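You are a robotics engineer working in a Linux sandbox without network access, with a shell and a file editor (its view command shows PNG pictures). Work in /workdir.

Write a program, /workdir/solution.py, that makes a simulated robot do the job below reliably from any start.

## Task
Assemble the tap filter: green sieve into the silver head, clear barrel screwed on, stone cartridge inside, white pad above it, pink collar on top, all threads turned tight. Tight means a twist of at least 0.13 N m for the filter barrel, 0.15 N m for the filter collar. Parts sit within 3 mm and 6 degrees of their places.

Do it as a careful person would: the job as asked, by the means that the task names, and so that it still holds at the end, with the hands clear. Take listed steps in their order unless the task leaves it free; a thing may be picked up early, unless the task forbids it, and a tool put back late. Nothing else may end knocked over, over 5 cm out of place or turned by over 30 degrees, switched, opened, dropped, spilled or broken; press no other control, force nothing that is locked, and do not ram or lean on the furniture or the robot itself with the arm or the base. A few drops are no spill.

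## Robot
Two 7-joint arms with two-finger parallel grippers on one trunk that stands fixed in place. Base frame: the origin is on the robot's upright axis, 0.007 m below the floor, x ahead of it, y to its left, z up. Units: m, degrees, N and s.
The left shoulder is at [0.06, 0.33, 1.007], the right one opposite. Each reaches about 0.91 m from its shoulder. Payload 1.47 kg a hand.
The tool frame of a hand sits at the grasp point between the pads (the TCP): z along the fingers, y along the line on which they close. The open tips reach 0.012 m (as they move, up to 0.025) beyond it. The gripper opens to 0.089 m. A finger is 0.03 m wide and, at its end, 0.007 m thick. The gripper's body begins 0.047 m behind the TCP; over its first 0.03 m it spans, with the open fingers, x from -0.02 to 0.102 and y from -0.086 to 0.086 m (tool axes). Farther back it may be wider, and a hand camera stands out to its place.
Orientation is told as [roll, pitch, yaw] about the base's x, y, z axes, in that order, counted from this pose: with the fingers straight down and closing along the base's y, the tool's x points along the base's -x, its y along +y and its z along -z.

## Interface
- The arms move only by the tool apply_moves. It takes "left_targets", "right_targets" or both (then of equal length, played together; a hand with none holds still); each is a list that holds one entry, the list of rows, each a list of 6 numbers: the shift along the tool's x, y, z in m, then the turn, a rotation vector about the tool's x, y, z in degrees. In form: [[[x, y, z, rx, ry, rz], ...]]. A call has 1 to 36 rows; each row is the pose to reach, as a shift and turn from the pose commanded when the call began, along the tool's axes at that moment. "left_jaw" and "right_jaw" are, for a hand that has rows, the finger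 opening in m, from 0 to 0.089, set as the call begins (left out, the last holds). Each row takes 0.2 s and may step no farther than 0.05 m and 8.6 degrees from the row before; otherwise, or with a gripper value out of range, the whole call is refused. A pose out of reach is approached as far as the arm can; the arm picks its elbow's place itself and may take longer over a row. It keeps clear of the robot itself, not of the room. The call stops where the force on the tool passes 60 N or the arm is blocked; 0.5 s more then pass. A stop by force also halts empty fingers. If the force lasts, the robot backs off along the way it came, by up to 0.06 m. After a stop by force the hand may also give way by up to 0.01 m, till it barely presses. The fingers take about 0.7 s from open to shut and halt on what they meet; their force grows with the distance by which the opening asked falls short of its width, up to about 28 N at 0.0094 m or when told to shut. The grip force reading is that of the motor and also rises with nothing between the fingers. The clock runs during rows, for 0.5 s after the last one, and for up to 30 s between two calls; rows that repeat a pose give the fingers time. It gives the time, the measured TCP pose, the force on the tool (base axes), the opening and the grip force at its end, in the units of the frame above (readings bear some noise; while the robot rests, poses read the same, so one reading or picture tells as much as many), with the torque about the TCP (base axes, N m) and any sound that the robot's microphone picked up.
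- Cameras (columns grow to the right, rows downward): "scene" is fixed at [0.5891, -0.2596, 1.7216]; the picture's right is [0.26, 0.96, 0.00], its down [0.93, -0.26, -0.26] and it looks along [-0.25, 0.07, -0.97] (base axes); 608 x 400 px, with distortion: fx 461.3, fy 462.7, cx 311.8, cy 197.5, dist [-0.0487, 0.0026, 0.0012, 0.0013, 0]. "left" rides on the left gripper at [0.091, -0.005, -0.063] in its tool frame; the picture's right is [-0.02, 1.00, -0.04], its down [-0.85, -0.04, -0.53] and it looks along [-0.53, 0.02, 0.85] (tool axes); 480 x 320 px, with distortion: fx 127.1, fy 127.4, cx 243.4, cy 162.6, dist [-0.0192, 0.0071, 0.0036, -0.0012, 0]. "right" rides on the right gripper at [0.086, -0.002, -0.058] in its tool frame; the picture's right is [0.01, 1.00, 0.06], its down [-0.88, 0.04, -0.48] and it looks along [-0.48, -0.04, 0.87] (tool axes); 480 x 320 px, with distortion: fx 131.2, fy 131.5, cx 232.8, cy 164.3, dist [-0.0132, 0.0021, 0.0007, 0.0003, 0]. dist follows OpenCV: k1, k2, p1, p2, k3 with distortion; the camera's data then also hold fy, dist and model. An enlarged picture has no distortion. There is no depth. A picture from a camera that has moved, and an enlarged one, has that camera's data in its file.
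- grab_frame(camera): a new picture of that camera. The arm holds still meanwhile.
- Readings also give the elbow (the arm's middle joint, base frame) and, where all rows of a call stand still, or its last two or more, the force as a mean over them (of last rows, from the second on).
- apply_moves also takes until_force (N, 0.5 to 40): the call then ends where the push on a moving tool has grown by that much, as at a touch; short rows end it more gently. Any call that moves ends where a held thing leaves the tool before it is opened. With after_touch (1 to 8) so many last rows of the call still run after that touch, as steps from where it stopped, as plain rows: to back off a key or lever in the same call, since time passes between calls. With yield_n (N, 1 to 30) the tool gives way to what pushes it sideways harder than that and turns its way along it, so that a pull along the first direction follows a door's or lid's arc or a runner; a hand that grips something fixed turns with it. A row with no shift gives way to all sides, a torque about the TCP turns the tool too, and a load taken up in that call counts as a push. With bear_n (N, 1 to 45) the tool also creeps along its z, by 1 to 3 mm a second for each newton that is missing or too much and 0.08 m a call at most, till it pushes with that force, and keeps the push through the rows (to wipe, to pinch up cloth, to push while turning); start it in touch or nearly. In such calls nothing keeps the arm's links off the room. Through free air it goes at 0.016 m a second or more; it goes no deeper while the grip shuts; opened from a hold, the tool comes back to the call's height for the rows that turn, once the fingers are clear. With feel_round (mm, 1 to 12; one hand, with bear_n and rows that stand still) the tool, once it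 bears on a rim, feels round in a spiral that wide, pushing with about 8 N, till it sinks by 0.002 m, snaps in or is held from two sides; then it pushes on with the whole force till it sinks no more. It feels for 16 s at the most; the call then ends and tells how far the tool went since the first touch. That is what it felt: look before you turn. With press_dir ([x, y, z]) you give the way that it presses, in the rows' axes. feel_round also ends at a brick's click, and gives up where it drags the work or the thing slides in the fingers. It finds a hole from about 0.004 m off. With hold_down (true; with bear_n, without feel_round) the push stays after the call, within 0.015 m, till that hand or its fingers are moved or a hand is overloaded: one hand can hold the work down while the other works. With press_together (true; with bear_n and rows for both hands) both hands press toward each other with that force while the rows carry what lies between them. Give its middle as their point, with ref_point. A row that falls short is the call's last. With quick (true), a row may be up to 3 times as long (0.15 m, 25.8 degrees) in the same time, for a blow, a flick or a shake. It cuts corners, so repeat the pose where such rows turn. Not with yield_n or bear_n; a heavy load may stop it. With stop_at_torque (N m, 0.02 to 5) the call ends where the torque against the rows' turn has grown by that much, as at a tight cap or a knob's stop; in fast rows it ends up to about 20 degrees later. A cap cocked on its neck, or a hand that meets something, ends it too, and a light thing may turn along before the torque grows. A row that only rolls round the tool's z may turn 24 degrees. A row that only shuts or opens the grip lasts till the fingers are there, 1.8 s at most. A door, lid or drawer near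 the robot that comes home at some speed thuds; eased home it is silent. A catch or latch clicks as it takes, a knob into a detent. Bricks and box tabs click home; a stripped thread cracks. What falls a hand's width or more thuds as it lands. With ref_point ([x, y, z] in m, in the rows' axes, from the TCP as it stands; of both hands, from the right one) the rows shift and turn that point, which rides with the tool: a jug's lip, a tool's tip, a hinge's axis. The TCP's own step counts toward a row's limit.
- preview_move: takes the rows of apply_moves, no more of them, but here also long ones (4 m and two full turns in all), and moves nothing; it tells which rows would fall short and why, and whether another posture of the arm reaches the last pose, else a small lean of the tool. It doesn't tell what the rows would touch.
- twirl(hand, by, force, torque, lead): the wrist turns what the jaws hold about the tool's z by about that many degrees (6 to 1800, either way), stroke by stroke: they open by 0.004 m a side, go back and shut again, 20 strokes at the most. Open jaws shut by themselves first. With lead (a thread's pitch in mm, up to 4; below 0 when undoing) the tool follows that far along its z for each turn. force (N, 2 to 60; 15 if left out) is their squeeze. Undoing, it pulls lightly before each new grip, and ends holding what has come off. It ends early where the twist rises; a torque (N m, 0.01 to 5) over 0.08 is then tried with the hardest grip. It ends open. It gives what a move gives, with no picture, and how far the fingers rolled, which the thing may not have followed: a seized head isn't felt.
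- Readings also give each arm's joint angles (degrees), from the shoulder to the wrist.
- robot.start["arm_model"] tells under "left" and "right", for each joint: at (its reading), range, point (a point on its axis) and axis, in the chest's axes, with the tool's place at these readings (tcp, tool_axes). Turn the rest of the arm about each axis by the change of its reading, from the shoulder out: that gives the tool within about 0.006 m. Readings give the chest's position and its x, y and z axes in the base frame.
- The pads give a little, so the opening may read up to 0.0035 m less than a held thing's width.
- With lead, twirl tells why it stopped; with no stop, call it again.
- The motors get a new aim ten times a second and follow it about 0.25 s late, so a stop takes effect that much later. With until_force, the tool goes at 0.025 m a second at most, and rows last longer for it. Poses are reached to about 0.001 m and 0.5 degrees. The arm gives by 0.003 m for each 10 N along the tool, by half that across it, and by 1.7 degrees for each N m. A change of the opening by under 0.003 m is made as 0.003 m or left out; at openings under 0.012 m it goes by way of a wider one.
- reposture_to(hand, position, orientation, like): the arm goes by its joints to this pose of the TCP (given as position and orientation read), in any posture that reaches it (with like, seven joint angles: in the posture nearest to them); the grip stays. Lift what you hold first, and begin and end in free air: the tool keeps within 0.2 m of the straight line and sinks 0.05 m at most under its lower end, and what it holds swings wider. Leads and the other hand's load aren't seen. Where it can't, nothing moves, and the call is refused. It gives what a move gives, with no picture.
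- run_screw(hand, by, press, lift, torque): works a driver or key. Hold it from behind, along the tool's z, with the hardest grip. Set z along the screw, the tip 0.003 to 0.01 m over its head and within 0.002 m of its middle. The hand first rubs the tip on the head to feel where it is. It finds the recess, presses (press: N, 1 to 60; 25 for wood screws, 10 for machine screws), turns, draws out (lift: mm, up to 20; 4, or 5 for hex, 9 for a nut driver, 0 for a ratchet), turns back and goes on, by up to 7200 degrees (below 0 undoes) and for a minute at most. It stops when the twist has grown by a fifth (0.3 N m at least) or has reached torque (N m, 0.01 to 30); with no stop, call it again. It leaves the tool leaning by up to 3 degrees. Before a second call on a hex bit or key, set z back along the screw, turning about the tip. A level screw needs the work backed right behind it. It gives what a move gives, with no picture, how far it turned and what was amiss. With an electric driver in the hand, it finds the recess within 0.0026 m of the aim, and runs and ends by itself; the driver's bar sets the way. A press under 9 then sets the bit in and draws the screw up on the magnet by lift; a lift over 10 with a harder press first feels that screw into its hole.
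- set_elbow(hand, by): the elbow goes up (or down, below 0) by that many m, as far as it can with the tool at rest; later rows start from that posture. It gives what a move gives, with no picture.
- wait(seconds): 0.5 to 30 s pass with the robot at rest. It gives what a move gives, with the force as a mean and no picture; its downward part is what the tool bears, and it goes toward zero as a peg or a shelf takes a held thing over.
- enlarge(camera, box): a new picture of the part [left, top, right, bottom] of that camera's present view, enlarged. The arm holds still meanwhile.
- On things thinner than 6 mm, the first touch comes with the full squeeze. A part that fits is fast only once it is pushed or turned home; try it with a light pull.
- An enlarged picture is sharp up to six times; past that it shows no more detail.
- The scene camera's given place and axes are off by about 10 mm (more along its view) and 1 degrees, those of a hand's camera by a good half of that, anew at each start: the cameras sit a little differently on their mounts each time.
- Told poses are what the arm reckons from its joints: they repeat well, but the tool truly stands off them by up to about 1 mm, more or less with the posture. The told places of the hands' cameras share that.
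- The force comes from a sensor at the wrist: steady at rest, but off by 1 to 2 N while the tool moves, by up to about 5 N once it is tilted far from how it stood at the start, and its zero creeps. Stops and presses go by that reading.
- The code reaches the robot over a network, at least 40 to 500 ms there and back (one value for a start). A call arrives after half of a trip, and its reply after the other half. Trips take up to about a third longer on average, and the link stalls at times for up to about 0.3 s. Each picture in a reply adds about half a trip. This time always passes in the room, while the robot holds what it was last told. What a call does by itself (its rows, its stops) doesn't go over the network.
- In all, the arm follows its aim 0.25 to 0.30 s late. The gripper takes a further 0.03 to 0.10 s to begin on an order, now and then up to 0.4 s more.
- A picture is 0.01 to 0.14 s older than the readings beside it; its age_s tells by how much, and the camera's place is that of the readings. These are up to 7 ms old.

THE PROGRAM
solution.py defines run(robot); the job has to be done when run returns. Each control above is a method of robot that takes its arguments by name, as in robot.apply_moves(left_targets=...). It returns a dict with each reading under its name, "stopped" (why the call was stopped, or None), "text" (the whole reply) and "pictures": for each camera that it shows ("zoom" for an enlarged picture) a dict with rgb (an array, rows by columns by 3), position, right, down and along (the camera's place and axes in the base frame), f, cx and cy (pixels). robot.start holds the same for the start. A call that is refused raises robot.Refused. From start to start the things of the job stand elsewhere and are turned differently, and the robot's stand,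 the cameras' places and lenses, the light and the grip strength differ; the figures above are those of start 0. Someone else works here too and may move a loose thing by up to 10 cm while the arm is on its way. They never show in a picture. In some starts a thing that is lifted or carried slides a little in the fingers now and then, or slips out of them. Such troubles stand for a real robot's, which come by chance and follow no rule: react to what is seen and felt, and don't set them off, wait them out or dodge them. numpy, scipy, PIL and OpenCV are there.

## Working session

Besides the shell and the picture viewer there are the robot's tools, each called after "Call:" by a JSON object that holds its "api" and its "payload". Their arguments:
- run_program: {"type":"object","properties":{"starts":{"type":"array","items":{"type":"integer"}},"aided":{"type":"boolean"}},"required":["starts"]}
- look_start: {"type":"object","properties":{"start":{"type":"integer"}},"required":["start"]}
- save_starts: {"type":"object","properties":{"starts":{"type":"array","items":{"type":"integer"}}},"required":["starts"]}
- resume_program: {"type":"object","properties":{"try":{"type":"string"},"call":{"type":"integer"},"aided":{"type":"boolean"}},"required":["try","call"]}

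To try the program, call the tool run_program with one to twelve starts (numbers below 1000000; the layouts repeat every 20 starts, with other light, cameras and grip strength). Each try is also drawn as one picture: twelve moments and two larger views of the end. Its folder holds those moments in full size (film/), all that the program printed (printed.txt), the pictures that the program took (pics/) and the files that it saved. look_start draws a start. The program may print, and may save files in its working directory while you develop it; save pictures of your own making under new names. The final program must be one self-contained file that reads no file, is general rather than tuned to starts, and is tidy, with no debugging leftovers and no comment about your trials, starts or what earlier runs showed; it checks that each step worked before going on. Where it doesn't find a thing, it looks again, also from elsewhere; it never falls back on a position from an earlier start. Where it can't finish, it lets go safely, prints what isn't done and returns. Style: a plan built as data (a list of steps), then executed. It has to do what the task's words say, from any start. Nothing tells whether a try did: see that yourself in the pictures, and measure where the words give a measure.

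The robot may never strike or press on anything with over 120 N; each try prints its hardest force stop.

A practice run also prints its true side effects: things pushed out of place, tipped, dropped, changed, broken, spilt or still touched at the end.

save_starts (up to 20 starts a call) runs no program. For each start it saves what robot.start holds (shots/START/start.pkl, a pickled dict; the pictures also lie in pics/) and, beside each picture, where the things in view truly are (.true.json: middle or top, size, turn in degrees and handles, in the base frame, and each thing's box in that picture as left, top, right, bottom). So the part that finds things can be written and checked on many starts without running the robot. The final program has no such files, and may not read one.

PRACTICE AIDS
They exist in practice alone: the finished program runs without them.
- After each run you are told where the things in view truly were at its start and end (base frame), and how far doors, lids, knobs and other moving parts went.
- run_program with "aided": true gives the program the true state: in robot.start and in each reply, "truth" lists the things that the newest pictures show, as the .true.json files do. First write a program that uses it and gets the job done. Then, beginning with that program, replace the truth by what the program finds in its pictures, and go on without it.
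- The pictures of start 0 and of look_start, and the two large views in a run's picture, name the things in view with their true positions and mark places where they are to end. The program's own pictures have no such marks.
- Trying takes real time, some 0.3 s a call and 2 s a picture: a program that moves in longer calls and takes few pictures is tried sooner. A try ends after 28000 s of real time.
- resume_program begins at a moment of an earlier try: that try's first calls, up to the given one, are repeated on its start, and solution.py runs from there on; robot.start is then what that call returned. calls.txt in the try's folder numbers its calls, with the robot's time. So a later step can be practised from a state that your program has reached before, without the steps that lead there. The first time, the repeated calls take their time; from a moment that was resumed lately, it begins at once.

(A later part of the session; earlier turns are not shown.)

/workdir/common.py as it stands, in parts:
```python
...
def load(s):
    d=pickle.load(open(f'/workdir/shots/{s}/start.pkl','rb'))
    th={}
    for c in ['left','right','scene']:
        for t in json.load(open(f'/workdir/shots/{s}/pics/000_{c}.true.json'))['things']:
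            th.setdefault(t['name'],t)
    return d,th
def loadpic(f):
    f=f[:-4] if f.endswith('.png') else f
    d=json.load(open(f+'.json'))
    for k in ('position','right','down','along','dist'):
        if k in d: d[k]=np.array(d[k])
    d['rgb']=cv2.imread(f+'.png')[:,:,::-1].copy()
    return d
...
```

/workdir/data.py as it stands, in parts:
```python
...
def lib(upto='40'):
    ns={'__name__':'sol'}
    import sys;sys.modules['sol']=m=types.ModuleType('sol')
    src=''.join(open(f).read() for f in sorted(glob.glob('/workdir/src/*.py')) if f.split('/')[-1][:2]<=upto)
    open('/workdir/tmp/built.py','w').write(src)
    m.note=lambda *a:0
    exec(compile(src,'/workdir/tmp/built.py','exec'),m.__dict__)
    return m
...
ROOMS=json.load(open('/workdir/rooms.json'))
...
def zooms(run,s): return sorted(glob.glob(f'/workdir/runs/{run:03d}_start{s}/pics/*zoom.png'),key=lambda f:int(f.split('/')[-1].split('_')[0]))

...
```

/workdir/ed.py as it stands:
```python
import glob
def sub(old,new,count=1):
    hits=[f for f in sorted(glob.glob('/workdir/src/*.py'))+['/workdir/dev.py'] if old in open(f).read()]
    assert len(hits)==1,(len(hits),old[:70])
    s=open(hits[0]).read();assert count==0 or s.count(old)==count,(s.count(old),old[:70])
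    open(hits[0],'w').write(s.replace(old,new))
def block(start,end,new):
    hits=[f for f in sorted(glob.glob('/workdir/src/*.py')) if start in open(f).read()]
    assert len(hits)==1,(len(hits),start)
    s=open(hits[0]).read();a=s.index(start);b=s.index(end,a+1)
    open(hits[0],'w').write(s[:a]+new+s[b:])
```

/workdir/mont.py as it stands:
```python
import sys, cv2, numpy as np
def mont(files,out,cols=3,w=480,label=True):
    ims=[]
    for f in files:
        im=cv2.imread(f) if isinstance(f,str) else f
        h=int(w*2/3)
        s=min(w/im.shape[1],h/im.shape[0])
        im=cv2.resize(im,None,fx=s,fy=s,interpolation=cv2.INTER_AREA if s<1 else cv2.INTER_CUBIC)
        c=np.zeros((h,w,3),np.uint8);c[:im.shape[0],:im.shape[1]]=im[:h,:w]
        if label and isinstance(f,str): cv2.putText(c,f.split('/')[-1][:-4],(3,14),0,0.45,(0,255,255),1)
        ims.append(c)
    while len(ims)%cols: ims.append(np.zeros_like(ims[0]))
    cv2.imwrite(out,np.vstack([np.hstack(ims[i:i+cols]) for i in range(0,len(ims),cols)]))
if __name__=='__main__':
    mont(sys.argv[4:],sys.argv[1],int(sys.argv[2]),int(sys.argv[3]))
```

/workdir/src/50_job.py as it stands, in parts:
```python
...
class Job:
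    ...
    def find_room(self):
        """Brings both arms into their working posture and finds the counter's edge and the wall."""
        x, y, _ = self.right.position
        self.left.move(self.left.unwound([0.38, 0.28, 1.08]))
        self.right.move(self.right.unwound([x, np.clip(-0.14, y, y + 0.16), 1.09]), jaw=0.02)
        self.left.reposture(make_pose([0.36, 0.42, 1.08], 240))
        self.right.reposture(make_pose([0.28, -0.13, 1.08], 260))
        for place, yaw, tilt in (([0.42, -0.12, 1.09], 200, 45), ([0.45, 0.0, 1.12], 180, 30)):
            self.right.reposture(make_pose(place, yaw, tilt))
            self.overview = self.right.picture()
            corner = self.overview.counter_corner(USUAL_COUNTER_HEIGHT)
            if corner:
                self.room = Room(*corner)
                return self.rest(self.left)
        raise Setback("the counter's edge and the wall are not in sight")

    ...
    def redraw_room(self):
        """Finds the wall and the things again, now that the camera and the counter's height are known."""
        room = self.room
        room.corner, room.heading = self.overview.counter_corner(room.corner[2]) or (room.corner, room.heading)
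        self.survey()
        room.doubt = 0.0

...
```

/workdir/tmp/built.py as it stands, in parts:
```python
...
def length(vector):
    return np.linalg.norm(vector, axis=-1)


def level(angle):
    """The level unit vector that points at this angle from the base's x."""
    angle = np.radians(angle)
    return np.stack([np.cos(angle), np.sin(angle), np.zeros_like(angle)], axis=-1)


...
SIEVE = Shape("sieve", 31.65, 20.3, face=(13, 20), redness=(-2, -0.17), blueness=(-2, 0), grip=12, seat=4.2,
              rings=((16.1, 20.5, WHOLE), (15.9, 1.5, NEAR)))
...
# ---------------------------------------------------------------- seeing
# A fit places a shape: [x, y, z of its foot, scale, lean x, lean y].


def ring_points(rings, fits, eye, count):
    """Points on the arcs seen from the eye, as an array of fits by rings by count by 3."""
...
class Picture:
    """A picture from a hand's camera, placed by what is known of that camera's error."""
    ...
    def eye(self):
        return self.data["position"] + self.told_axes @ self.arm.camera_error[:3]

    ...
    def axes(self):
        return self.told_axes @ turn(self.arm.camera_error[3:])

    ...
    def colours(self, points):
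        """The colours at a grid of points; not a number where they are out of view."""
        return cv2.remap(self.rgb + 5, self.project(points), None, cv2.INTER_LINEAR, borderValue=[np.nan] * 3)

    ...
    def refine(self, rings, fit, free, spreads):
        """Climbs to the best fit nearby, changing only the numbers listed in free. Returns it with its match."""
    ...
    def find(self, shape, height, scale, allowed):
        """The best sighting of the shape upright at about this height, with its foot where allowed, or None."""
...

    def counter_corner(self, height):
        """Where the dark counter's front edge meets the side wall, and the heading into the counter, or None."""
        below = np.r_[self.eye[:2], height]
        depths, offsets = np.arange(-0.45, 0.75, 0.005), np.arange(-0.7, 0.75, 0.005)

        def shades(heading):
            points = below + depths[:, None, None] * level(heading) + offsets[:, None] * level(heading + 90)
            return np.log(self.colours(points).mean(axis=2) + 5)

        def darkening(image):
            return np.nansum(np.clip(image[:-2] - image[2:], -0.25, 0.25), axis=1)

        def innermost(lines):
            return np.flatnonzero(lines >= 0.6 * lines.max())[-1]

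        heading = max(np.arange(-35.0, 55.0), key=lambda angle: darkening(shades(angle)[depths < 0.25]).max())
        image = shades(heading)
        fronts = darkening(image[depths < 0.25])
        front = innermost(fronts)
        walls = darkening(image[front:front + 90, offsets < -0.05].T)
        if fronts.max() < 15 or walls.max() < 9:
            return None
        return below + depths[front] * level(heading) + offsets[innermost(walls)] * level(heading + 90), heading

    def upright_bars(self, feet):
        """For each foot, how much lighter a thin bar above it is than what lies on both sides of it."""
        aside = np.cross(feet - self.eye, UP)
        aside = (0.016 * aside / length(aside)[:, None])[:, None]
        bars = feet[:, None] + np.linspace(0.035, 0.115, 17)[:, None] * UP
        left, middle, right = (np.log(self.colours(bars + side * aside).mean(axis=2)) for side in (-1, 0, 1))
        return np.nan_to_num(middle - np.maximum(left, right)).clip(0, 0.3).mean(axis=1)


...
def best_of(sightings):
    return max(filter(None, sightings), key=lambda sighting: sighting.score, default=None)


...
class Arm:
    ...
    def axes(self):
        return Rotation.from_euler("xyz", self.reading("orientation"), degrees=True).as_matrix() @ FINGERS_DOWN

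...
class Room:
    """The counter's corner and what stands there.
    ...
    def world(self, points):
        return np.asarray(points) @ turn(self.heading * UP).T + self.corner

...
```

```bash
cd /workdir && cat runs/033_start75/log.txt | cut -c1-170 | grep -v "twist\|turned" ; cat w1.py
```

```text
## call 0 t=0 cpu=0 find the counter
## call 7 t=18 cpu=1 find the parts
   MAP col[-0.  1.] sie[1. 1.] car[-0.  2.] pad[-1.  2.] bar[-1.  2.] hea[-1.  2.] z0 2.0 scale 0.970/0.935
## call 15 t=22 cpu=5 feel the counter's height
## call 18 t=38 cpu=5 calibrate the right camera
   calibrating on collar
   camera [ 3.05  0.71  0.82  0.    0.05 -0.27] 0.930 0.368 9
## call 36 t=63 cpu=6 measure where things stand
   MAP tim[ 2. -0.] col[-1. -2.] sie[-0. -1.] car[-1. -1.] pad[-1. -1.] bar[-1. -1.] hea[-1. -1.] z0 0.4 scale 0.930/0.935
## call 44 t=69 cpu=10 stand the head where there is room
   pick head right call 48 uv [0.19 0.24] yaw-easy -30 tilt 0 [ 40  26 -43 114  24  48  14]
   overhead [-0.37  0.17 -0.  ]
   pre [-0.14 -0.13  0.  ] 0.994
## call 59 t=97 cpu=11 put the sieve into the head
   pick sieve right call 61 uv [0.17 0.58] yaw-easy -0 tilt 0 [ 53  34 -22  94  14  55  -9]
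   overhead [-0.1   0.56  0.  ]
   pre [-0.41 -0.13 -0.  ] 0.994
   load sieve lean [-0.11  0.26] told [ 0.11 -0.17] 3d [-0.63 -0.28  0.36] upright [-0.22 -0.27] 0.998
   lined up [ 0.38  0.06 -0.24] [ 0.19 -0.11]
   lined up [ 0.26 -0.32 -0.25] [-0.41  0.09]
   proud sieve -0.379
   TRUE hea[0. 0. 0.] t0 sie[-1.  0.  0.] t0
## call 83 t=136 cpu=11 screw the barrel on
   pick barrel right call 85 uv [0.06 0.19] yaw-easy -0 tilt 0 [ 37  -7 -44 142  -7  43   6]
   overhead [0.17 0.09 0.  ]
   pre [-0.43 -0.26 -0.  ] 1.002
   load barrel lean [-0.37  0.03] told [-0.19  0.23] 3d [-0.37  0.16 -0.68] upright [-0.71  0.27] 1.006
   lined up [ 0.99  0.92 -0.05] [ 0.04 -0.14]
   lined up [-0.61  0.02 -0.05] [ 0.04 -0.14]
   hover [-0.24 -0.32]
   caught [-0.81 -0.61]
   touch barrel [-0.35 -1.05 -1.74]
   stroke 3.473 1.055
   stroke 1.973 1.055
   stroke 0.773 0.844
   stroke -0.627 0.984
   stroke -1.227 0.422
## call 137 t=274 cpu=12 turn the barrel tight
   pick head right call 139 uv [0.14 0.26] yaw-easy 15 tilt 0 [ 52  12 -51 123  12  50 -24]
   overhead [ 0.27  0.47 -0.  ]
   pre [-0.55 -0.39  0.  ] 1.002
   load head lean [0.29 0.34] told [0.08 0.12] 3d [-0.22  0.18  0.17] upright [0.2  0.57] 0.999
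   held [ 0.3  0.  -0.6] [-0.05  0.11  0.  ] 0.044
   call 152 apply_moves STOPPED stopped in row 4 (right hand): the torque grew by the amount asked; the commanded pose is now the measured one
## call 174 t=340 cpu=12 check the barrel's seat
   inspect -0.400
   TRUE hea[0. 0. 0.] t0 sie[-1.  0.  0.] t0 bar[0. 0. 0.] t0
## call 176 t=342 cpu=12 put the cartridge into the barrel
   pick cartridge right call 178 uv [0.17 0.34] yaw-easy -60 tilt 0 [ 62  27 -54 115  28  52  40]
   overhead [-0.22  0.31  0.  ]
   pre [0.32 0.12 0.  ] 1.001
   load cartridge lean [0.98 2.2 ] told [-0.02  0.28] 3d [-2.79 -0.43  1.83] upright [ 0.72 -0.36] 1.001
   lined up [0.12 0.63 0.36] [ 0.45 -0.4 ]
   lined up [-0.57  0.03 -0.14] [0.05 0.36]
   proud cartridge -0.312
   TRUE hea[0. 0. 0.] t0 sie[-1.  0.  0.] t0 bar[0. 0. 0.] t0 car[-1.  1. -0.] t0
## call 200 t=380 cpu=13 lay the pad on the cartridge
   pick pad right call 202 uv [0.25 0.32] yaw-easy 135 tilt -20 [  40   24  -28  117  -10   29 -120]
   pre [ 0.15  0.5  -0.06] 0.992
   pick pad right call 216 uv [0.22 0.18] yaw-easy 0 tilt 0 [ 32  34 -43 105  28  53 -18]
   overhead [-0.01  0.23  0.  ]
   pre [-0.06 -0.32  0.  ] 0.997
   lined up [-0.73 -0.38 -0.34] [0.02 0.1 ]
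   lined up [ 1.03  0.01 -0.43] [-0.2  -0.47]
   proud pad -0.347
   TRUE hea[0. 0. 0.] t0 sie[0. 0. 0.] t0 bar[0. 0. 0.] t0 car[ 0.  1. -0.] t0 pad[ 1.  0. -0.] t0
## call 239 t=456 cpu=14 screw the collar on
   pick collar right call 241 uv [0.15 0.42] yaw-easy -0 tilt 0 [ 58  24 -39 116  20  47 -14]
   overhead [-0.52  0.53 -0.  ]
   pre [ 0.33 -0.24  0.  ] 1.001
   load collar lean [ 0.05 -0.02] told [0.15 0.13] 3d [-0.09  0.3  -0.17] upright [-0.27  0.28] 1.002
   lined up [0.13 0.96 0.36] [0.15 0.13]
   lined up [ 0.67 -0.59  0.16] [ 0.04 -0.36]
   hover [-0.43 -0.23]
   caught [-1.6   0.07]
   touch collar [ 0.53 -0.62 -2.44]
   stroke 3.322 1.055
   stroke 1.822 1.055
   stroke 0.522 0.914
   stroke -0.578 0.773
   stroke -0.878 0.211
## call 293 t=597 cpu=14 turn the collar tight
   pick head right call 295 uv [0.14 0.26] yaw-easy 15 tilt 0 [ 55  11 -54 123  12  52 -24]
   overhead [-0.27  0.38 -0.  ]
   pre [-0.16 -0.29 -0.  ] 0.998
   load head lean [-0.13  0.4 ] told [-0.13  0.18] 3d [ 0.04 -1.37 -0.12] upright [ 0.69 -1.44] 1.002
   held [ 1.7 -0.2 -0.7] [-0.07 -0.04  0.03] 0.044
   call 309 apply_moves STOPPED stopped in row 4 (right hand): the torque grew by the amount asked; the commanded pose is now the measured one
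## call 331 t=666 cpu=15 check the collar's seat
   inspect -0.441
   TRUE hea[0. 0. 0.] t0 sie[ 0. -1.  0.] t0 bar[0. 0. 0.] t0 car[ 0.  0. -0.] t0 pad[ 0.  0. -0.] t0 col[ 0.  0. -0.] t0
## call 333 t=667 cpu=15 take the hands away
## end call 334 t=670 cpu=15
from data import *
import sys
S=lib();np.set_printoptions(precision=3,suppress=True,linewidth=200)
arm=types.SimpleNamespace(camera_error=np.zeros(6),calibrated=False)
rng=np.random.default_rng(0);seen=set();bad=[]
for d in sorted(glob.glob('runs/0[2-9][0-9]_start*')+glob.glob('runs/1*_start*')):
    s=int(d.split('start')[1]);fs=[f for f in sorted(glob.glob(d+'/pics/*_right.png')) if '/000_' not in f]
    if int(d[5:8])<23 or s in seen or not fs or not glob.glob(d+'/log.txt'): continue
    seen.add(s);p=S.Picture(arm,loadpic(fs[0]));r=room_of(S,s,.75);out=[]
    for k in range(4):
        arm.camera_error=rng.normal(0,1,6)*[.003,.003,.004,.3,.3,.3]*(k>0)
        c=p.counter_corner(.75+rng.normal(0,.005)*(k>0))
        out.append([9,9,9] if c is None else np.r_[r.local(c[0])[:2],(c[1]-r.heading)/100])
    out=np.array(out)
    if np.abs(out).max()>0.04 or np.ptp(out,axis=0).max()>0.025: print(s,out.round(2).tolist());bad.append(fs[0])
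print(len(seen),bad)
if bad: mont(bad,'tmp/m.png',2,720)
```

```bash
cd /workdir && sed -n 326,334p runs/033_start60/calls.txt | cut -c1-400; ls runs/033_start60; cat exp/peek5.py; cat rooms.json | head -c 1500; grep -h "lined up" runs/033_start*/log.txt | python3 -c "
import sys,re,numpy as np
a=np.array([[float(x) for x in re.findall(r'-?\d+\.\d*',l)] for l in sys.stdin])
print(len(a));print(a[0::2].std(0),a[1::2].std(0));print([np.corrcoef(a[0::2,i],a[1::2,i])[0,1].round(2) for i in range(5)])"
```

```text
326 683.5 s apply_moves
327 685.0 s apply_moves
328 686.3 s apply_moves
329 691.9 s apply_moves
330 693.3 s apply_moves
331 695.1 s apply_moves
332 696.6 s apply_moves
333 698.0 s apply_moves
334 700.2 s apply_moves
calls.txt
film
film.png
log.txt
pics
printed.txt
solution.py
def run(robot):
    r = robot.wait(seconds=0.5)
    for by in (0, 0.1, 0.1, -0.01, 0.3):
        if by: r = robot.set_elbow(hand="right", by=by)
        print(r["time_s"], r["right_position"], r["right_joint angles"], r["right_elbow"], r["stopped"], [l[:160] for l in r["text"].split("\n") if "_" not in l and "chest" not in l and "allow" not in l])
{"0": [-0.03490658503988659, 0.2441093193912332, -0.5046123281906387, 0.757, [0.377, -0.393, 0.77]], "1": [0.5672320068981571, 0.4117275028302165, -0.545609964885431, 0.758, [0.651, -0.027, 0.77]], "2": [0.004363323129985824, 0.5343440982333378, -0.5700637319853803, 0.757, [0.732, -0.25, 0.768]], "3": [-0.008726646259971648, 0.3719826508546304, -0.5100771470922526, 0.757, [0.553, 0.112, 0.769]], "4": [0.04363323129985824, 0.4039874663506549, -0.559, 0.74, [0.598, -0.181, 0.752]], "5": [0.026179938779914945, 0.5278284455334163, -0.5477851590333244, 0.754, [0.646, -0.099, 0.766]], "6": [0.23125612588924865, 0.4364877061934185, -0.5275512618312206, 0.741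, [0.644, 0.165, 0.753]], "7": [0.13962634015954636, 0.32227846856437425, -0.5315755395407847, 0.746, [0.558, 0.04, 0.757]], "8": [-0.16580627893946132, 0.43758385067692335, -0.5964148995625674, 0.749, [0.571, -0.359, 0.762]], "9": [0.05672320068981571, 0.372200240776456, -0.529741196071833, 0.759, [0.464, -0.389, 0.771]], "10": [-0.08726646259971647, 0.30837192264452695, -0.5372464576990584, 0.756, [0.503, -0.077, 0.768]], "11": [-0.21380283336930536, 0.36929441922450784, -0.5568446463495722, 0.749, [0.472, -0.371, 0.762]], "12": [-0.23125612588924865, 0.42068235521829916, -0.58, 0.747, [0.574, -0.226, 0.759]], "13": [0.14835298641951802, 0.457456948996489, -0.5163189519583303, 0.748, [0.626, -0.178, 0.761]], "14": [0.026179938779914945, 0.39555873406796527, -0.5259984110793183, 0.744, [0.532, -0.293, 0.756]], "15": [0.03926990884
[0.45831076 0.47958439 0.38679537 0.19940558 0.17815125] [0.47705089 0.45942616 0.34222627 0.21293649 0.24232072]
[np.float64(-0.66), np.float64(-0.41), np.float64(0.75), np.float64(-0.48), np.float64(-0.59)]
```

```bash
cd /workdir && cat > exp/peek6.py <<'E'
def run(robot):
    r = robot.start
    def show(r, s="left"): print(r["time_s"], r[s+"_position"], r[s+"_orientation"], r[s+"_joint angles"], [l[:200] for l in r["text"].split("\n") if "_" not in l and "chest" not in l and "allow" not in l])
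    show(r)
    for k in range(4):
        r = robot.apply_moves(left_targets=[[[0]*6]*3]); show(r)
    for k in range(4):
        r = robot.apply_moves(right_targets=[[[0]*6]]); print(r["right_position"], r["right_orientation"])
    for d in (0.0002,0.0002,-0.0002,-0.0002,0.001,-0.001,0.001,-0.001):
        r = robot.apply_moves(right_targets=[[[0,0,d,0,0,0]]]); print(d, r["right_position"], r["right_orientation"])
E
cp exp/peek6.py solution.py
```

```text
(no output)
```

Call:
{"api": "resume_program", "payload": {"try": "033_start60", "call": 329}}

```text
start 60: the program ran to its end; ended at 710 s after 16 calls; force stops 0; side effects: none; picture: runs/036_start60/film.png
truly, at the start (base frame, m): filter head middle [0.377, -0.393, 0.77], turned -4.0 degrees; filter sieve middle [0.29, -0.438, 0.767], turned 91.0 degrees; stone cartridge middle [0.485, -0.142, 0.774], turned 43.0 degrees; filter pad middle [0.598, -0.332, 0.763], turned 31.0 degrees; filter barrel middle [0.403, -0.054, 0.784], turned -112.0 degrees; filter collar middle [0.34, -0.301, 0.77], turned -56.0 degrees; dial middle [0.615, -0.03, 0.805], turned to 0.0 degrees (shut 0.0, open 355.0); kitchen scale tare button middle [0.542, 0.041, 0.776], slid to -0.0 (shut 0.0, open 0.002); kitchen timer middle [0.615, -0.03, 0.774], turned -76.0 degrees; measuring jug middle [0.629, -0.194, 0.83], turned -115.0 degrees; kitchen scale middle [0.572, 0.138, 0.766], turned -50.0 degrees
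truly, at the end (base frame, m): filter head middle [0.383, -0.216, 0.77], turned 44.0 degrees; filter sieve middle [0.383, -0.216, 0.772], turned 150.0 degrees; stone cartridge middle [0.384, -0.216, 0.799], turned -38.0 degrees; filter pad middle [0.384, -0.216, 0.821], turned -48.0 degrees; filter barrel middle [0.383, -0.216, 0.801], turned 56.0 degrees; filter collar middle [0.383, -0.216, 0.832], turned -4.0 degrees; measuring jug middle [0.629, -0.194, 0.83], turned -115.0 degrees; dial middle [0.615, -0.03, 0.805], turned to 0.0 degrees (shut 0.0, open 355.0); kitchen timer middle [0.615, -0.03, 0.774], turned -76.0 degrees; kitchen scale tare button middle [0.542, 0.041, 0.776], slid to -0.0 (shut 0.0, open 0.002); kitchen scale middle [0.572, 0.138, 0.766], turned -50.0 degrees
truly, parts that move: dial turns from 0 (shut) to 355 (open) degrees: 0 at the start, 0 to 0 on the way, 0 at the end; kitchen scale tare button slides from 0 (shut) to 2 (open) mm: -0 at the start, -0 to -0 on the way, -0 at the end; food cupboard door turns from 0 (shut) to 88 (open) degrees: 0 at the start, 0 to 0 on the way, 0 at the end; top drawer slides from 0 (shut) to 380 (open) mm: 0 at the start, 0 to 0 on the way, 0 at the end; rice cooker heat dial turns from 210 (shut) to 0 (open) degrees: 210 at the start, 210 to 210 on the way, 210 at the end
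691.9 [0.27, 0.5402, 1.1039] [-0.7, -0.4, -134.6] [-17.2, -36.5, -18.1, 124.6, -11.2, 91.1, 13.3] []
693.3 [0.2701, 0.5397, 1.1035] [-0.8, -0.4, -134.6] [-17.3, -36.6, -18.0, 124.8, -11.3, 91.0, 13.4] []
694.7 [0.2701, 0.5398, 1.1035] [-0.8, -0.4, -134.6] [-17.3, -36.6, -18.0, 124.8, -11.3, 91.0, 13.4] []
696.0 [0.2701, 0.5398, 1.1035] [-0.8, -0.4, -134.6] [-17.3, -36.6, -18.0, 124.8, -11.3, 91.0, 13.4] []
697.5 [0.2701, 0.5398, 1.1035] [-0.8, -0.4, -134.6] [-17.3, -36.6, -18.0, 124.8, -11.3, 91.0, 13.4] []
[0.384, -0.2162, 0.9032] [0.0, 0.1, 169.5]
[0.384, -0.2162, 0.9031] [0.0, 0.1, 169.5]
[0.384, -0.2162, 0.9031] [0.0, 0.1, 169.5]
[0.384, -0.2162, 0.9031] [0.0, 0.1, 169.5]
0.0002 [0.384, -0.2162, 0.9032] [0.0, 0.1, 169.5]
0.0002 [0.384, -0.2162, 0.9032] [0.0, 0.1, 169.5]
-0.0002 [0.384, -0.2162, 0.9031] [0.0, 0.1, 169.5]
-0.0002 [0.384, -0.2162, 0.9031] [0.0, 0.1, 169.5]
0.001 [0.3839, -0.2163, 0.9021] [0.0, 0.0, 169.5]
-0.001 [0.3841, -0.2162, 0.9036] [0.0, 0.1, 169.5]
0.001 [0.384, -0.2162, 0.9022] [0.0, 0.0, 169.5]
-0.001 [0.3841, -0.2163, 0.9034] [0.0, 0.1, 169.5]
```

```bash
cd /workdir && grep -l . runs/0{2,3}*_start*/log.txt | wc -l; grep -H -E "slipped|has slid" runs/*/log.txt | cut -c1-190; ls runs | tr '\n' ' ' | sed 's/_start/:/g'; ls shots | tr '\n' ' '; ls shots/1 shots/1/pics; grep -h -B1 "has slid" runs/033_start*/log.txt | grep load
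```

```text
31
runs/024_start47/log.txt:   SETBACK call 65 the sieve has slid in the fingers < carry_out carry_out drop_in bring_over check_load
runs/025_start46/log.txt:   SETBACK call 68 zoom 27 the sieve has slid in the fingers < carry_out carry_out drop_in bring_over check_load
runs/026_start61/log.txt:   SETBACK call 102 zoom 36 the barrel has slid in the fingers < <genexpr> attempt screw_on bring_over check_load
runs/026_start62/log.txt:   SETBACK call 242 zoom 68 the pad has slid in the fingers < <genexpr> attempt drop_in bring_over check_load
runs/026_start64/log.txt:   SETBACK call 166 zoom 38 the cartridge has slid in the fingers < <genexpr> attempt drop_in bring_over check_load
runs/026_start64/log.txt:   SETBACK call 188 zoom 46 the cartridge slipped out of the fingers < pick _c close_on move play
runs/026_start66/log.txt:   SETBACK call 105 zoom 41 the barrel has slid in the fingers < <genexpr> attempt screw_on bring_over check_load
runs/026_start66/log.txt:   SETBACK call 165 zoom 53 the head slipped out of the fingers < attempt tighten try_reach move play
runs/026_start71/log.txt:   SETBACK call 117 zoom 33 the head has slid in the fingers < carry_out <genexpr> attempt tighten check_load
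runs/033_start77/log.txt:   SETBACK call 67 zoom 28 the sieve has slid in the fingers < attempt drop_in bring_over check_load _si2
runs/033_start78/log.txt:   SETBACK call 69 zoom 29 the sieve has slid in the fingers < attempt drop_in bring_over check_load _si2
runs/033_start78/log.txt:   SETBACK call 95 zoom 40 the sieve has slid in the fingers < attempt drop_in bring_over check_load _si2
runs/033_start79/log.txt:   SETBACK call 110 zoom 44 the barrel has slid in the fingers < attempt screw_on bring_over check_load _si2
002:0 003:0 005:10 006:10 007:10 008:10 009:10 009:3 009:6 009:7 010:20 010:21 010:23 010:24 010:26 010:27 010:29 010:30 010:33 010:34 010:35 010:38 011:10 012:10 013:10 014:10 015:10 016:10 017:10 018:10 019:10 020:10 021:41 022:40 022:41 022:42 022:44 022:45 022:46 022:47 022:48 022:49 022:51 022:52 022:53 023:46 023:47 024:46 024:47 025:46 025:47 026:60 026:61 026:62 026:63 026:64 026:65 026:66 026:67 026:68 026:69 026:70 026:71 027:69 028:69 029:69 030:69 031:69 032:68 033:60 033:61 033:65 033:70 033:72 033:73 033:74 033:75 033:76 033:77 033:78 033:79 034:70 035:70 036:60 0 1 10 11 12 13 14 15 16 17 18 19 2 20 21 22 23 24 25 26 27 28 29 3 30 31 32 33 34 35 36 37 38 39 4 5 6 7 8 9 shots/1:
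pics
start.pkl

shots/1/pics:
000_left.json
000_left.png
000_left.true.json
000_right.json
000_right.png
000_right.true.json
000_scene.json
000_scene.png
000_scene.true.json
   load sieve lean [ 2.68 -4.97] told [-0.33 -0.25] 3d [-2.39  0.05  4.69] upright [0.65 0.  ] 0.958
   SETBACK call 67 zoom 28 the sieve has slid in the fingers < attempt drop_in bring_over check_load _si2
   load sieve lean [1.27 3.25] told [-0.5   0.09] 3d [ 0.01 -0.02  0.28] upright [0.67 0.32] 0.966
   SETBACK call 69 zoom 29 the sieve has slid in the fingers < attempt drop_in bring_over check_load _si2
   load sieve lean [1.58 3.34] told [-0.2 -0. ] 3d [-0.02 -0.74  1.12] upright [ 0.81 -0.43] 0.985
   SETBACK call 95 zoom 40 the sieve has slid in the fingers < attempt drop_in bring_over check_load _si2
   load barrel lean [-1.47 -1.09] told [-0.22 -0.35] 3d [ 1.58 -0.17 10.81] upright [9.35 0.47] 0.910
   SETBACK call 110 zoom 44 the barrel has slid in the fingers < attempt screw_on bring_over check_load _si2
```

```bash
cd /workdir && cat z.py | head -20; python3 z.py 33 4 360 77:26 77:28 78:27 78:29 78:38 78:40 75:27 75:29; python3 - <<'E'
import json
print(json.dumps(json.load(open('/workdir/shots/1/pics/000_scene.true.json')))[:1500])
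E
```

```text
import sys
from data import *
# z.py run cols width start:zoom ...
run,cols,w=map(int,sys.argv[1:4]);fs=[]
for a in sys.argv[4:]:
    s,z=map(int,a.split(':'));f=f'tmp/{s}_{z}.png';cv2.imwrite(f,cv2.imread(zooms(run,s)[z-1]));fs.append(f)
import os;os.system(f'python3 mont.py tmp/m.png {cols} {w} '+' '.join(fs))
{"time_s": 0.0, "things": [{"name": "filter head", "centre": [0.651, -0.027, 0.77], "size": [0.048, 0.048, 0.025], "yaw": 16.0, "tilt": 0, "foot_top_z": [0.758, 0.783], "box": [275, 210, 294, 230]}, {"name": "filter sieve", "centre": [0.699, 0.114, 0.768], "size": [0.032, 0.032, 0.02], "yaw": 161.0, "tilt": 0, "foot_top_z": [0.758, 0.778], "box": [325, 246, 338, 260]}, {"name": "stone cartridge", "centre": [0.578, 0.128, 0.774], "size": [0.04, 0.04, 0.033], "yaw": -36.0, "tilt": 0, "foot_top_z": [0.758, 0.791], "box": [342, 202, 358, 219]}, {"name": "filter pad", "centre": [0.909, 0.144, 0.763], "size": [0.04, 0.04, 0.011], "yaw": -138.0, "tilt": 0, "foot_top_z": [0.758, 0.769], "box": [310, 332, 327, 350]}, {"name": "filter barrel", "centre": [0.672, -0.137, 0.785], "size": [0.046, 0.046, 0.054], "yaw": 105.0, "tilt": 0, "foot_top_z": [0.758, 0.812], "box": [230, 201, 252, 224]}, {"name": "filter collar", "centre": [0.471, 0.174, 0.771], "size": [0.053, 0.053, 0.026], "yaw": -17.0, "tilt": 0, "foot_top_z": [0.758, 0.784], "box": [365, 170, 386, 191]}, {"name": "dial", "centre": [0.639, 0.298, 0.806], "moves": "turns", "axis": [0.0, 0.0, -1.0], "pivot": [0.639, 0.298, 0.797], "now": 0.0, "shut_open": [0.0, 355.0], "box": [398, 237, 425, 263]}, {"name": "kitchen scale tare button", "centre": [0.441, 0.435, 0.777], "handles": [[0.441, 0.435, 0.778]], "moves": "slides", "axis": [0.0, 0.0, -1.0], "now": -0.0, "shut_open": [0.0, 0.002], "box": [471, 193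, 478, 199]}]}
```

View /workdir/tmp/m.png

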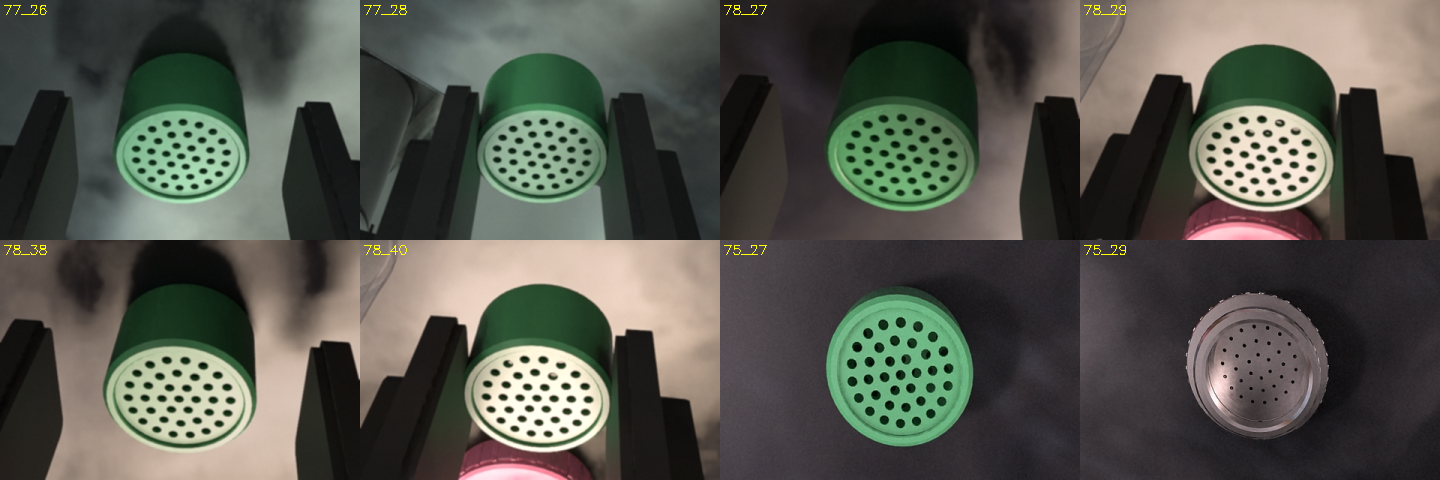

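```bash
cd /workdir && grep -h -B1 "has slid" runs/02[456]_start*/log.txt | grep -v SETBACK | grep load | cut -c1-150; cat > l1.py <<'E'
from data import *
import re,sys
from dataclasses import replace
S=lib();np.set_printoptions(precision=1,suppress=True,linewidth=200)
arm=types.SimpleNamespace(camera_error=np.zeros(6),calibrated=True)
W,N=S.WHOLE,S.NEAR
# radial profile of sieve rings: optimise each ring on overhead+slant views
pairs=[(77,26),(77,28),(78,27),(78,29),(78,38),(78,40),(75,28),(75,30)]
for rings in [S.SIEVE.rings,((15.9,19.4,W),(15.9,1.5,N),(14.9,20.4,W),(13.3,20.4,W)),((15.9,19.4,W),(15.9,1.5,N),(14.9,20.4,W))]:
  sh=replace(S.SIEVE,rings=rings,least_match=.2,redness=S.ANY,blueness=S.ANY)
  out=[]
  for s,z in pairs:
    p=S.Picture(arm,loadpic(zooms(33,s)[z-1]))
    h=p.eye[2]-0.098
    c=p.eye+p.axes[:,2]*(h+.01-p.eye[2])/p.axes[2,2]
    best=S.best_of(p.find(sh,h,sc,lambda q:S.length(q-c)<0.1) for sc in (0.9,1,1.1))
    f,sc=p.refine(rings,best.fit,(0,1,2,4,5),(2,.6))
    out.append("%.3f %s %.2f"%(best.fit[3],f[4:],sc))
  print(*out,sep=' | ')
E
python3 l1.py
```

```text
   load sieve [ 0.39 -0.05] [-3.48  0.7   4.96] [-3.6   0.7  40.83] 1.203
   load sieve lean [-0.06  1.44] [0.43 1.59 0.  ] upright [1.06 1.4  0.  ] 0.982 1.295 gap -0.874
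   load barrel lean [0.12 0.19] [ 2.   -0.11 -0.  ] upright [ 1.64 -0.19 -0.  ] 0.994 1.370 gap 0.690
   load pad lean [2.43 0.97] [-5.2   0.47 -0.01] upright [-3.96  0.31 -0.01] 0.982 0.814 gap -2.117
   load cartridge lean [-0.39  4.73] [-0.45  0.16  0.  ] upright [ 2.81  0.05 -0.  ] 0.966 1.130 gap -1.103
   load barrel lean [ 0.37 -0.33] [ 1.6   0.54 -0.  ] upright [ 1.86  0.39 -0.  ] 0.986 1.094 gap -0.734
   load head lean [-1.56  4.37] [6.98 1.86 0.03] upright [10.2   0.3   0.04] 0.905 0.986 gap 0.683
0.947 [ 0.2 -0.9] 1.29 | 0.934 [-0.6 -1.4] 1.16 | 0.940 [-0.   0.1] 1.52 | 0.910 [0.9 0.5] 1.10 | 0.910 [ 1.3 -0.1] 1.22 | 0.899 [5.8 0. ] 1.39 | 0.961 [-0.3  0.3] 1.63 | 0.953 [-0.2  0.2] 1.41
0.989 [ 0.2 -1.6] 1.11 | 0.960 [-0.3 -1.1] 1.08 | 0.962 [ 0.5 -0.2] 1.18 | 0.964 [-0.7  0.1] 1.21 | 0.950 [ 1.9 -0.3] 1.10 | 0.951 [-0.5  0.2] 1.22 | 0.983 [-0.  -0.1] 1.09 | 0.974 [ 0.2 -0.4] 1.06
0.988 [ 0.6 -1.6] 1.27 | 0.957 [ 0. -2.] 1.19 | 1.002 [ 0.3 -0.2] 1.43 | 0.964 [-0.9  0.1] 1.38 | 0.949 [ 2.1 -0.2] 1.25 | 0.951 [-0.6  0.2] 1.39 | 0.982 [ 0.  -0.3] 1.36 | 0.975 [ 0.2 -0.4] 1.28
```

```bash
cd /workdir && cat > exp/peek6.py <<'E'
def run(robot):
    r = robot.start
    def show(r, s="left"): print(r["time_s"], r[s+"_position"], r[s+"_orientation"], r["right_position"], (r["stopped"] or "")[:140], [l[:200] for l in r["text"].split("\n") if "short" in l])
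    show(r)
    r = robot.apply_moves(right_targets=[[[0]*6]*3], right_jaw=0.0)
    for k in range(6):
        r = robot.apply_moves(right_targets=[[[0,0,0.002*i,0,0,0] for i in range(1,25)]], until_force=2.0); show(r)
        r = robot.apply_moves(right_targets=[[[0,0,-0.005,0,0,0]]])
    r = robot.apply_moves(left_targets=[[[0,0,-0.04*i,0,0,0] for i in range(1,12)]]); show(r)
    r = robot.apply_moves(left_targets=[[[0,0,0.04*i,0,0,0] for i in range(1,6)]]); show(r)
E
cp exp/peek6.py solution.py
```

```text
(no output)
```

Call:
{"api": "resume_program", "payload": {"try": "033_start60", "call": 329}}

```text
start 60: the program ran to its end; ended at 718 s after 15 calls; force stops 0; side effects: the hand isn't clear of tf collar; picture: runs/037_start60/film.png
truly, at the start (base frame, m): filter head middle [0.377, -0.393, 0.77], turned -4.0 degrees; filter sieve middle [0.29, -0.438, 0.767], turned 91.0 degrees; stone cartridge middle [0.485, -0.142, 0.774], turned 43.0 degrees; filter pad middle [0.598, -0.332, 0.763], turned 31.0 degrees; filter barrel middle [0.403, -0.054, 0.784], turned -112.0 degrees; filter collar middle [0.34, -0.301, 0.77], turned -56.0 degrees; dial middle [0.615, -0.03, 0.805], turned to 0.0 degrees (shut 0.0, open 355.0); kitchen scale tare button middle [0.542, 0.041, 0.776], slid to -0.0 (shut 0.0, open 0.002); kitchen timer middle [0.615, -0.03, 0.774], turned -76.0 degrees; measuring jug middle [0.629, -0.194, 0.83], turned -115.0 degrees; kitchen scale middle [0.572, 0.138, 0.766], turned -50.0 degrees
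truly, at the end (base frame, m): filter head middle [0.385, -0.216, 0.77], turned 44.0 degrees; stone cartridge middle [0.386, -0.216, 0.799], turned -38.0 degrees; filter barrel middle [0.385, -0.216, 0.801], turned 56.0 degrees; filter collar middle [0.385, -0.216, 0.832], turned -4.0 degrees; measuring jug middle [0.629, -0.194, 0.83], turned -115.0 degrees; dial middle [0.615, -0.03, 0.805], turned to 0.0 degrees (shut 0.0, open 355.0); kitchen timer middle [0.615, -0.03, 0.774], turned -76.0 degrees; kitchen scale tare button middle [0.542, 0.041, 0.776], slid to -0.0 (shut 0.0, open 0.002); kitchen scale middle [0.572, 0.138, 0.766], turned -50.0 degrees
truly, parts that move: dial turns from 0 (shut) to 355 (open) degrees: 0 at the start, 0 to 0 on the way, 0 at the end; kitchen scale tare button slides from 0 (shut) to 2 (open) mm: -0 at the start, -0 to -0 on the way, -0 at the end
691.9 [0.27, 0.5402, 1.1039] [-0.7, -0.4, -134.6] [0.3839, -0.2163, 0.9032]  []
698.5 [0.2704, 0.5397, 1.1034] [-0.8, -0.4, -134.6] [0.384, -0.2165, 0.8687] stopped in row 19 (right hand): the force on the tool changed by as much as was asked; the commanded pose now lies on the row's line, as far []
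701.2 [0.2704, 0.5398, 1.1034] [-0.8, -0.4, -134.6] [0.3842, -0.2165, 0.8688] stopped in row 5 (right hand): the force on the tool changed by as much as was asked; the commanded pose now lies on the row's line, as far  []
703.9 [0.2704, 0.5398, 1.1034] [-0.8, -0.4, -134.6] [0.3846, -0.2162, 0.8687] stopped in row 5 (right hand): the force on the tool changed by as much as was asked; the commanded pose now lies on the row's line, as far  []
706.6 [0.2704, 0.5398, 1.1034] [-0.8, -0.4, -134.6] [0.3843, -0.2163, 0.8685] stopped in row 4 (right hand): the force on the tool changed by as much as was asked; the commanded pose now lies on the row's line, as far  []
709.2 [0.2704, 0.5398, 1.1034] [-0.8, -0.4, -134.6] [0.3843, -0.2164, 0.8686] stopped in row 4 (right hand): the force on the tool changed by as much as was asked; the commanded pose now lies on the row's line, as far  []
711.9 [0.2704, 0.5398, 1.1034] [-0.8, -0.4, -134.6] [0.3845, -0.2165, 0.8685] stopped in row 5 (right hand): the force on the tool changed by as much as was asked; the commanded pose now lies on the row's line, as far  []
715.4 [0.2741, 0.5379, 1.3689] [-0.9, -0.3, -134.8] [0.384, -0.2165, 0.8735]  ['left hand out of reach, approached as far as the arm can: row 7 (row 7: the arm is stretched; short by 0.015 m and 0.0 degrees)']
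717.8 [0.2702, 0.5397, 1.1681] [-1.0, -0.5, -134.7] [0.3841, -0.2164, 0.8735]  []
```

```bash
cd /workdir && for d in runs/033_start*; do echo -n "${d##*start}: "; grep "pick .* right" $d/log.txt | sed 's/.*tilt -\?[0-9]* \[ *//; s/\]//' | awk '{printf "(%s %s %s %s) ", $1,$2,$3,$4}'; echo; done | cut -c1-200; python3 - <<'E'
import pickle
d=pickle.load(open('/workdir/shots/1/start.pkl','rb'));print(d.keys());print(d['arm_model']['right'])
E
ls; head -c 600 layouts.json 2>/dev/null
```

```text
60: (-5 -17 7 158) (-9 -10 12 149) (-12 -7 10 146) (6 3 34 131) (-5 -20 24 150) (-5 9 29 127) (-15 22 16 111) (1 -25 6 164) (20 -20 -1 148) (32 -20 -12 148) 
61: (35 47 -13 69) (41 52 -9 65) (33 61 -5 47) (47 61 -15 48) 
65: (23 39 -2 84) (20 40 10 81) (13 58 20 52) (15 57 8 47) (14 32 2 88) (5 41 -1 77) (3 28 3 102) (30 23 -32 120) (-1 24 -1 108) (14 30 2 87) 
70: 
72: (31 21 -21 115) (38 -7 -65 144) (41 -9 -55 142) (103 6 -94 134) 
73: 
74: (40 38 -12 86) (38 23 0 105) (27 8 -23 125) (39 9 -11 128) (16 -6 -16 154) (14 8 4 133) (22 32 -17 99) (11 6 -7 123) (22 7 -18 123) 
75: (40 26 -43 114) (53 34 -22 94) (37 -7 -44 142) (52 12 -51 123) (62 27 -54 115) (40 24 -28 117) (32 34 -43 105) (58 24 -39 116) (55 11 -54 123) 
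76: (17 46 -4 72) (10 35 -3 98) (10 61 0 45) (16 46 18 74) (28 64 13 37) (20 38 9 80) (16 54 -3 59) (5 63 14 41) (23 27 -15 113) (1 49 14 69) (0 28 13 105) (16 38 14 78) 
77: (-12 19 -4 120) (-17 28 27 105) (-15 27 25 106) (-36 -3 15 144) (-31 4 12 131) (5 -5 -12 139) (19 8 7 128) (-28 35 6 123) (-3 14 -11 132) (18 22 -39 118) (35 9 -24 133) (8 -5 -13 136) (18 -6 -24 1
78: (20 51 4 63) (39 59 6 46) (24 43 21 78) (23 43 23 78) (15 32 18 92) (27 54 9 50) (18 27 -5 103) (20 26 8 101) (19 50 -6 69) (10 60 1 46) (16 36 2 88) (31 55 1 46) (27 53 8 49) 
79: (22 15 -15 122) (15 14 -20 123) (21 26 -14 100) (-16 28 20 99) (-9 10 15 120) (-16 30 8 97) (-10 -4 8 146) (-9 18 -14 117) (-20 11 -4 128) (5 9 0 119) 
dict_keys(['stopped', 'text', 'time_s', 'left_position', 'left_orientation', 'left_force', 'left_torque', 'left_finger_gap', 'left_gripper_force', 'left_joint angles', 'left_elbow', 'right_position', 'right_orientation', 'right_force', 'right_torque', 'right_finger_gap', 'right_gripper_force', 'right_joint angles', 'right_elbow', 'chest position', 'chest axes', 'pictures', 'arm_model'])
{'at': [65.59, -20.22, -35.88, 116.21, -11.85, 80.64, -146.65], 'range': [[-175.0, 175.0], [-116.0, 118.0], [-175.0, 175.0], [-3.0, 181.0], [-175.0, 175.0], [-95.0, 178.0], [-175.0, 175.0]], 'point': [[0.06, -0.33, 0.0], [0.06, -0.33, 0.0], [0.0181, -0.4222, 0.2749], [0.0627, -0.3986, 0.2896], [0.3639, -0.2191, 0.3086], [0.3639, -0.2191, 0.3086], [0.4273, -0.1774, 0.2115]], 'axis': [[0.0, 0.0, 1.0], [-0.9106, 0.4133, 0.0], [-0.1428, -0.3147, 0.9384], [-0.5105, 0.8357, 0.2025], [0.8238, 0.5428, -0.1633], [-0.5502, 0.835, 0.0], [-0.0005, -0.0003, -1.0]], 'slides': [False, False, False, False, False, False, False], 'tcp': [0.4273, -0.1774, 0.0617], 'tool_axes': [[-1.0, -0.0005, 0.0005], [-0.0005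, 1.0, -0.0003], [-0.0005, -0.0003, -1.0]]}
build.sh
common.py
data.py
dev.py
ed.py
exp
l1.py
mont.py
p1.py
p2.py
p3.py
pics
rooms.json
runs
sb.sh
shots
solution.py
src
start0
tmp
tomo.py
v1.py
v10.py
v11.py
v12.py
v13.py
v14.py
v15.py
v2.py
v3.py
v4.py
v5.py
v6.py
v7.py
v8.py
v9.py
w1.py
z.py
```

```bash
cd /workdir && cp -r src tmp/src_033 && python3 - <<'E'
from ed import *
block('''    def counter_corner(self, height):''','''    def upright_bars''','''    def counter_corner(self, height, headings):
        """Where the dark counter's front edge meets the side wall, and the heading into the counter, or None."""
        below = np.r_[self.eye[:2], height]
        depths, offsets = np.arange(-0.45, 0.75, 0.005), np.arange(-0.7, 0.75, 0.005)

        def darkening(image):
            """The strength and the index of the last row across which the image gets much darker."""
            rows = np.nansum(np.clip(image[:-2] - image[2:], -0.25, 0.25), axis=1)
            return rows.max(), np.flatnonzero(rows >= 0.6 * rows.max())[-1]

        def lines(heading):
            points = below + depths[:, None, None] * level(heading) + offsets[:, None] * level(heading + 90)
            image = np.log(self.colours(points).mean(axis=2) + 5)
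            image[points[..., 0] < OWN_STAND] = np.nan
            front_strength, front = darkening(image[depths < 0.25])
            wall_strength, wall = darkening(image[front:front + 90, offsets < -0.05].T)
            return front_strength, wall_strength, points[front, wall], heading

        front, wall, corner, heading = max(map(lines, headings), key=lambda found: found[0] + found[1] / 2)
        return (corner, heading) if front > 12 and wall > 9 else None

''')
sub('''# A fit places a shape: [x, y, z of its foot, scale, lean x, lean y].
''','''# A fit places a shape: [x, y, z of its foot, scale, lean x, lean y].

OWN_STAND = 0.2  # nearer than this, a camera sees the robot itself
''')
sub('self.overview.counter_corner(USUAL_COUNTER_HEIGHT)','self.overview.counter_corner(USUAL_COUNTER_HEIGHT, np.arange(-35.0, 55.0))')
sub('''        room.corner, room.heading = self.overview.counter_corner(room.corner[2]) or (room.corner, room.heading)
''','''        found = self.overview.counter_corner(room.corner[2], room.heading + np.arange(-2, 2.5, 0.5))
        if found and length(found[0] - room.corner) < 0.05:
            room.corner, room.heading = found
''')
E
sed -i 's/p.counter_corner(.75+rng.normal(0,.005)\*(k>0))/p.counter_corner(.75+rng.normal(0,.005)*(k>0),np.arange(-35.,55.))/' w1.py; time python3 w1.py
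```

```text
65 [[-0.01, 0.01, -0.01], [-0.01, 0.03, -0.01], [-0.01, 0.01, -0.01], [-0.01, 0.04, -0.01]]
68 [[0.0, -0.0, 0.0], [0.0, 0.01, 0.0], [-0.0, 0.01, 0.0], [-0.0, -0.03, 0.0]]
72 [[-0.01, -0.03, -0.01], [0.0, -0.05, 0.0], [-0.01, -0.03, -0.01], [-0.01, -0.03, -0.01]]
22 ['runs/026_start65/pics/007_right.png', 'runs/026_start68/pics/008_right.png', 'runs/033_start72/pics/008_right.png']
real	0m50.064s
user	0m35.741s
sys	0m14.497s
```

```bash
cd /workdir && cat > w2.py <<'E'
from data import *
S=lib()
arm=types.SimpleNamespace(camera_error=np.zeros(6),calibrated=False);ims=[]
for s,f in ((65,'runs/026_start65/pics/007_right.png'),(68,'runs/026_start68/pics/008_right.png'),(72,'runs/033_start72/pics/008_right.png'),(76,sorted(glob.glob('runs/033_start76/pics/*_right.png'))[1])):
    p=S.Picture(arm,loadpic(f));c,h=p.counter_corner(ROOMS[str(s%20)][3],np.arange(-35.,55.));r=S.Room(c,h)
    u,v=np.mgrid[0.6:-0.1:-0.0015,0.3:-0.2:-0.0015]
    im=np.nan_to_num(p.colours(r.world(np.dstack([u,v,0*u]))));im=(255*(im/260)**.6).astype(np.uint8)[:,:,::-1].copy()
    im[::8,200]=(0,255,255);im[400,::8]=(0,255,255);ims.append(im)
cv2.imwrite('tmp/m.png',np.hstack(ims))
E
python3 w2.py
```

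```text
(no output)
```

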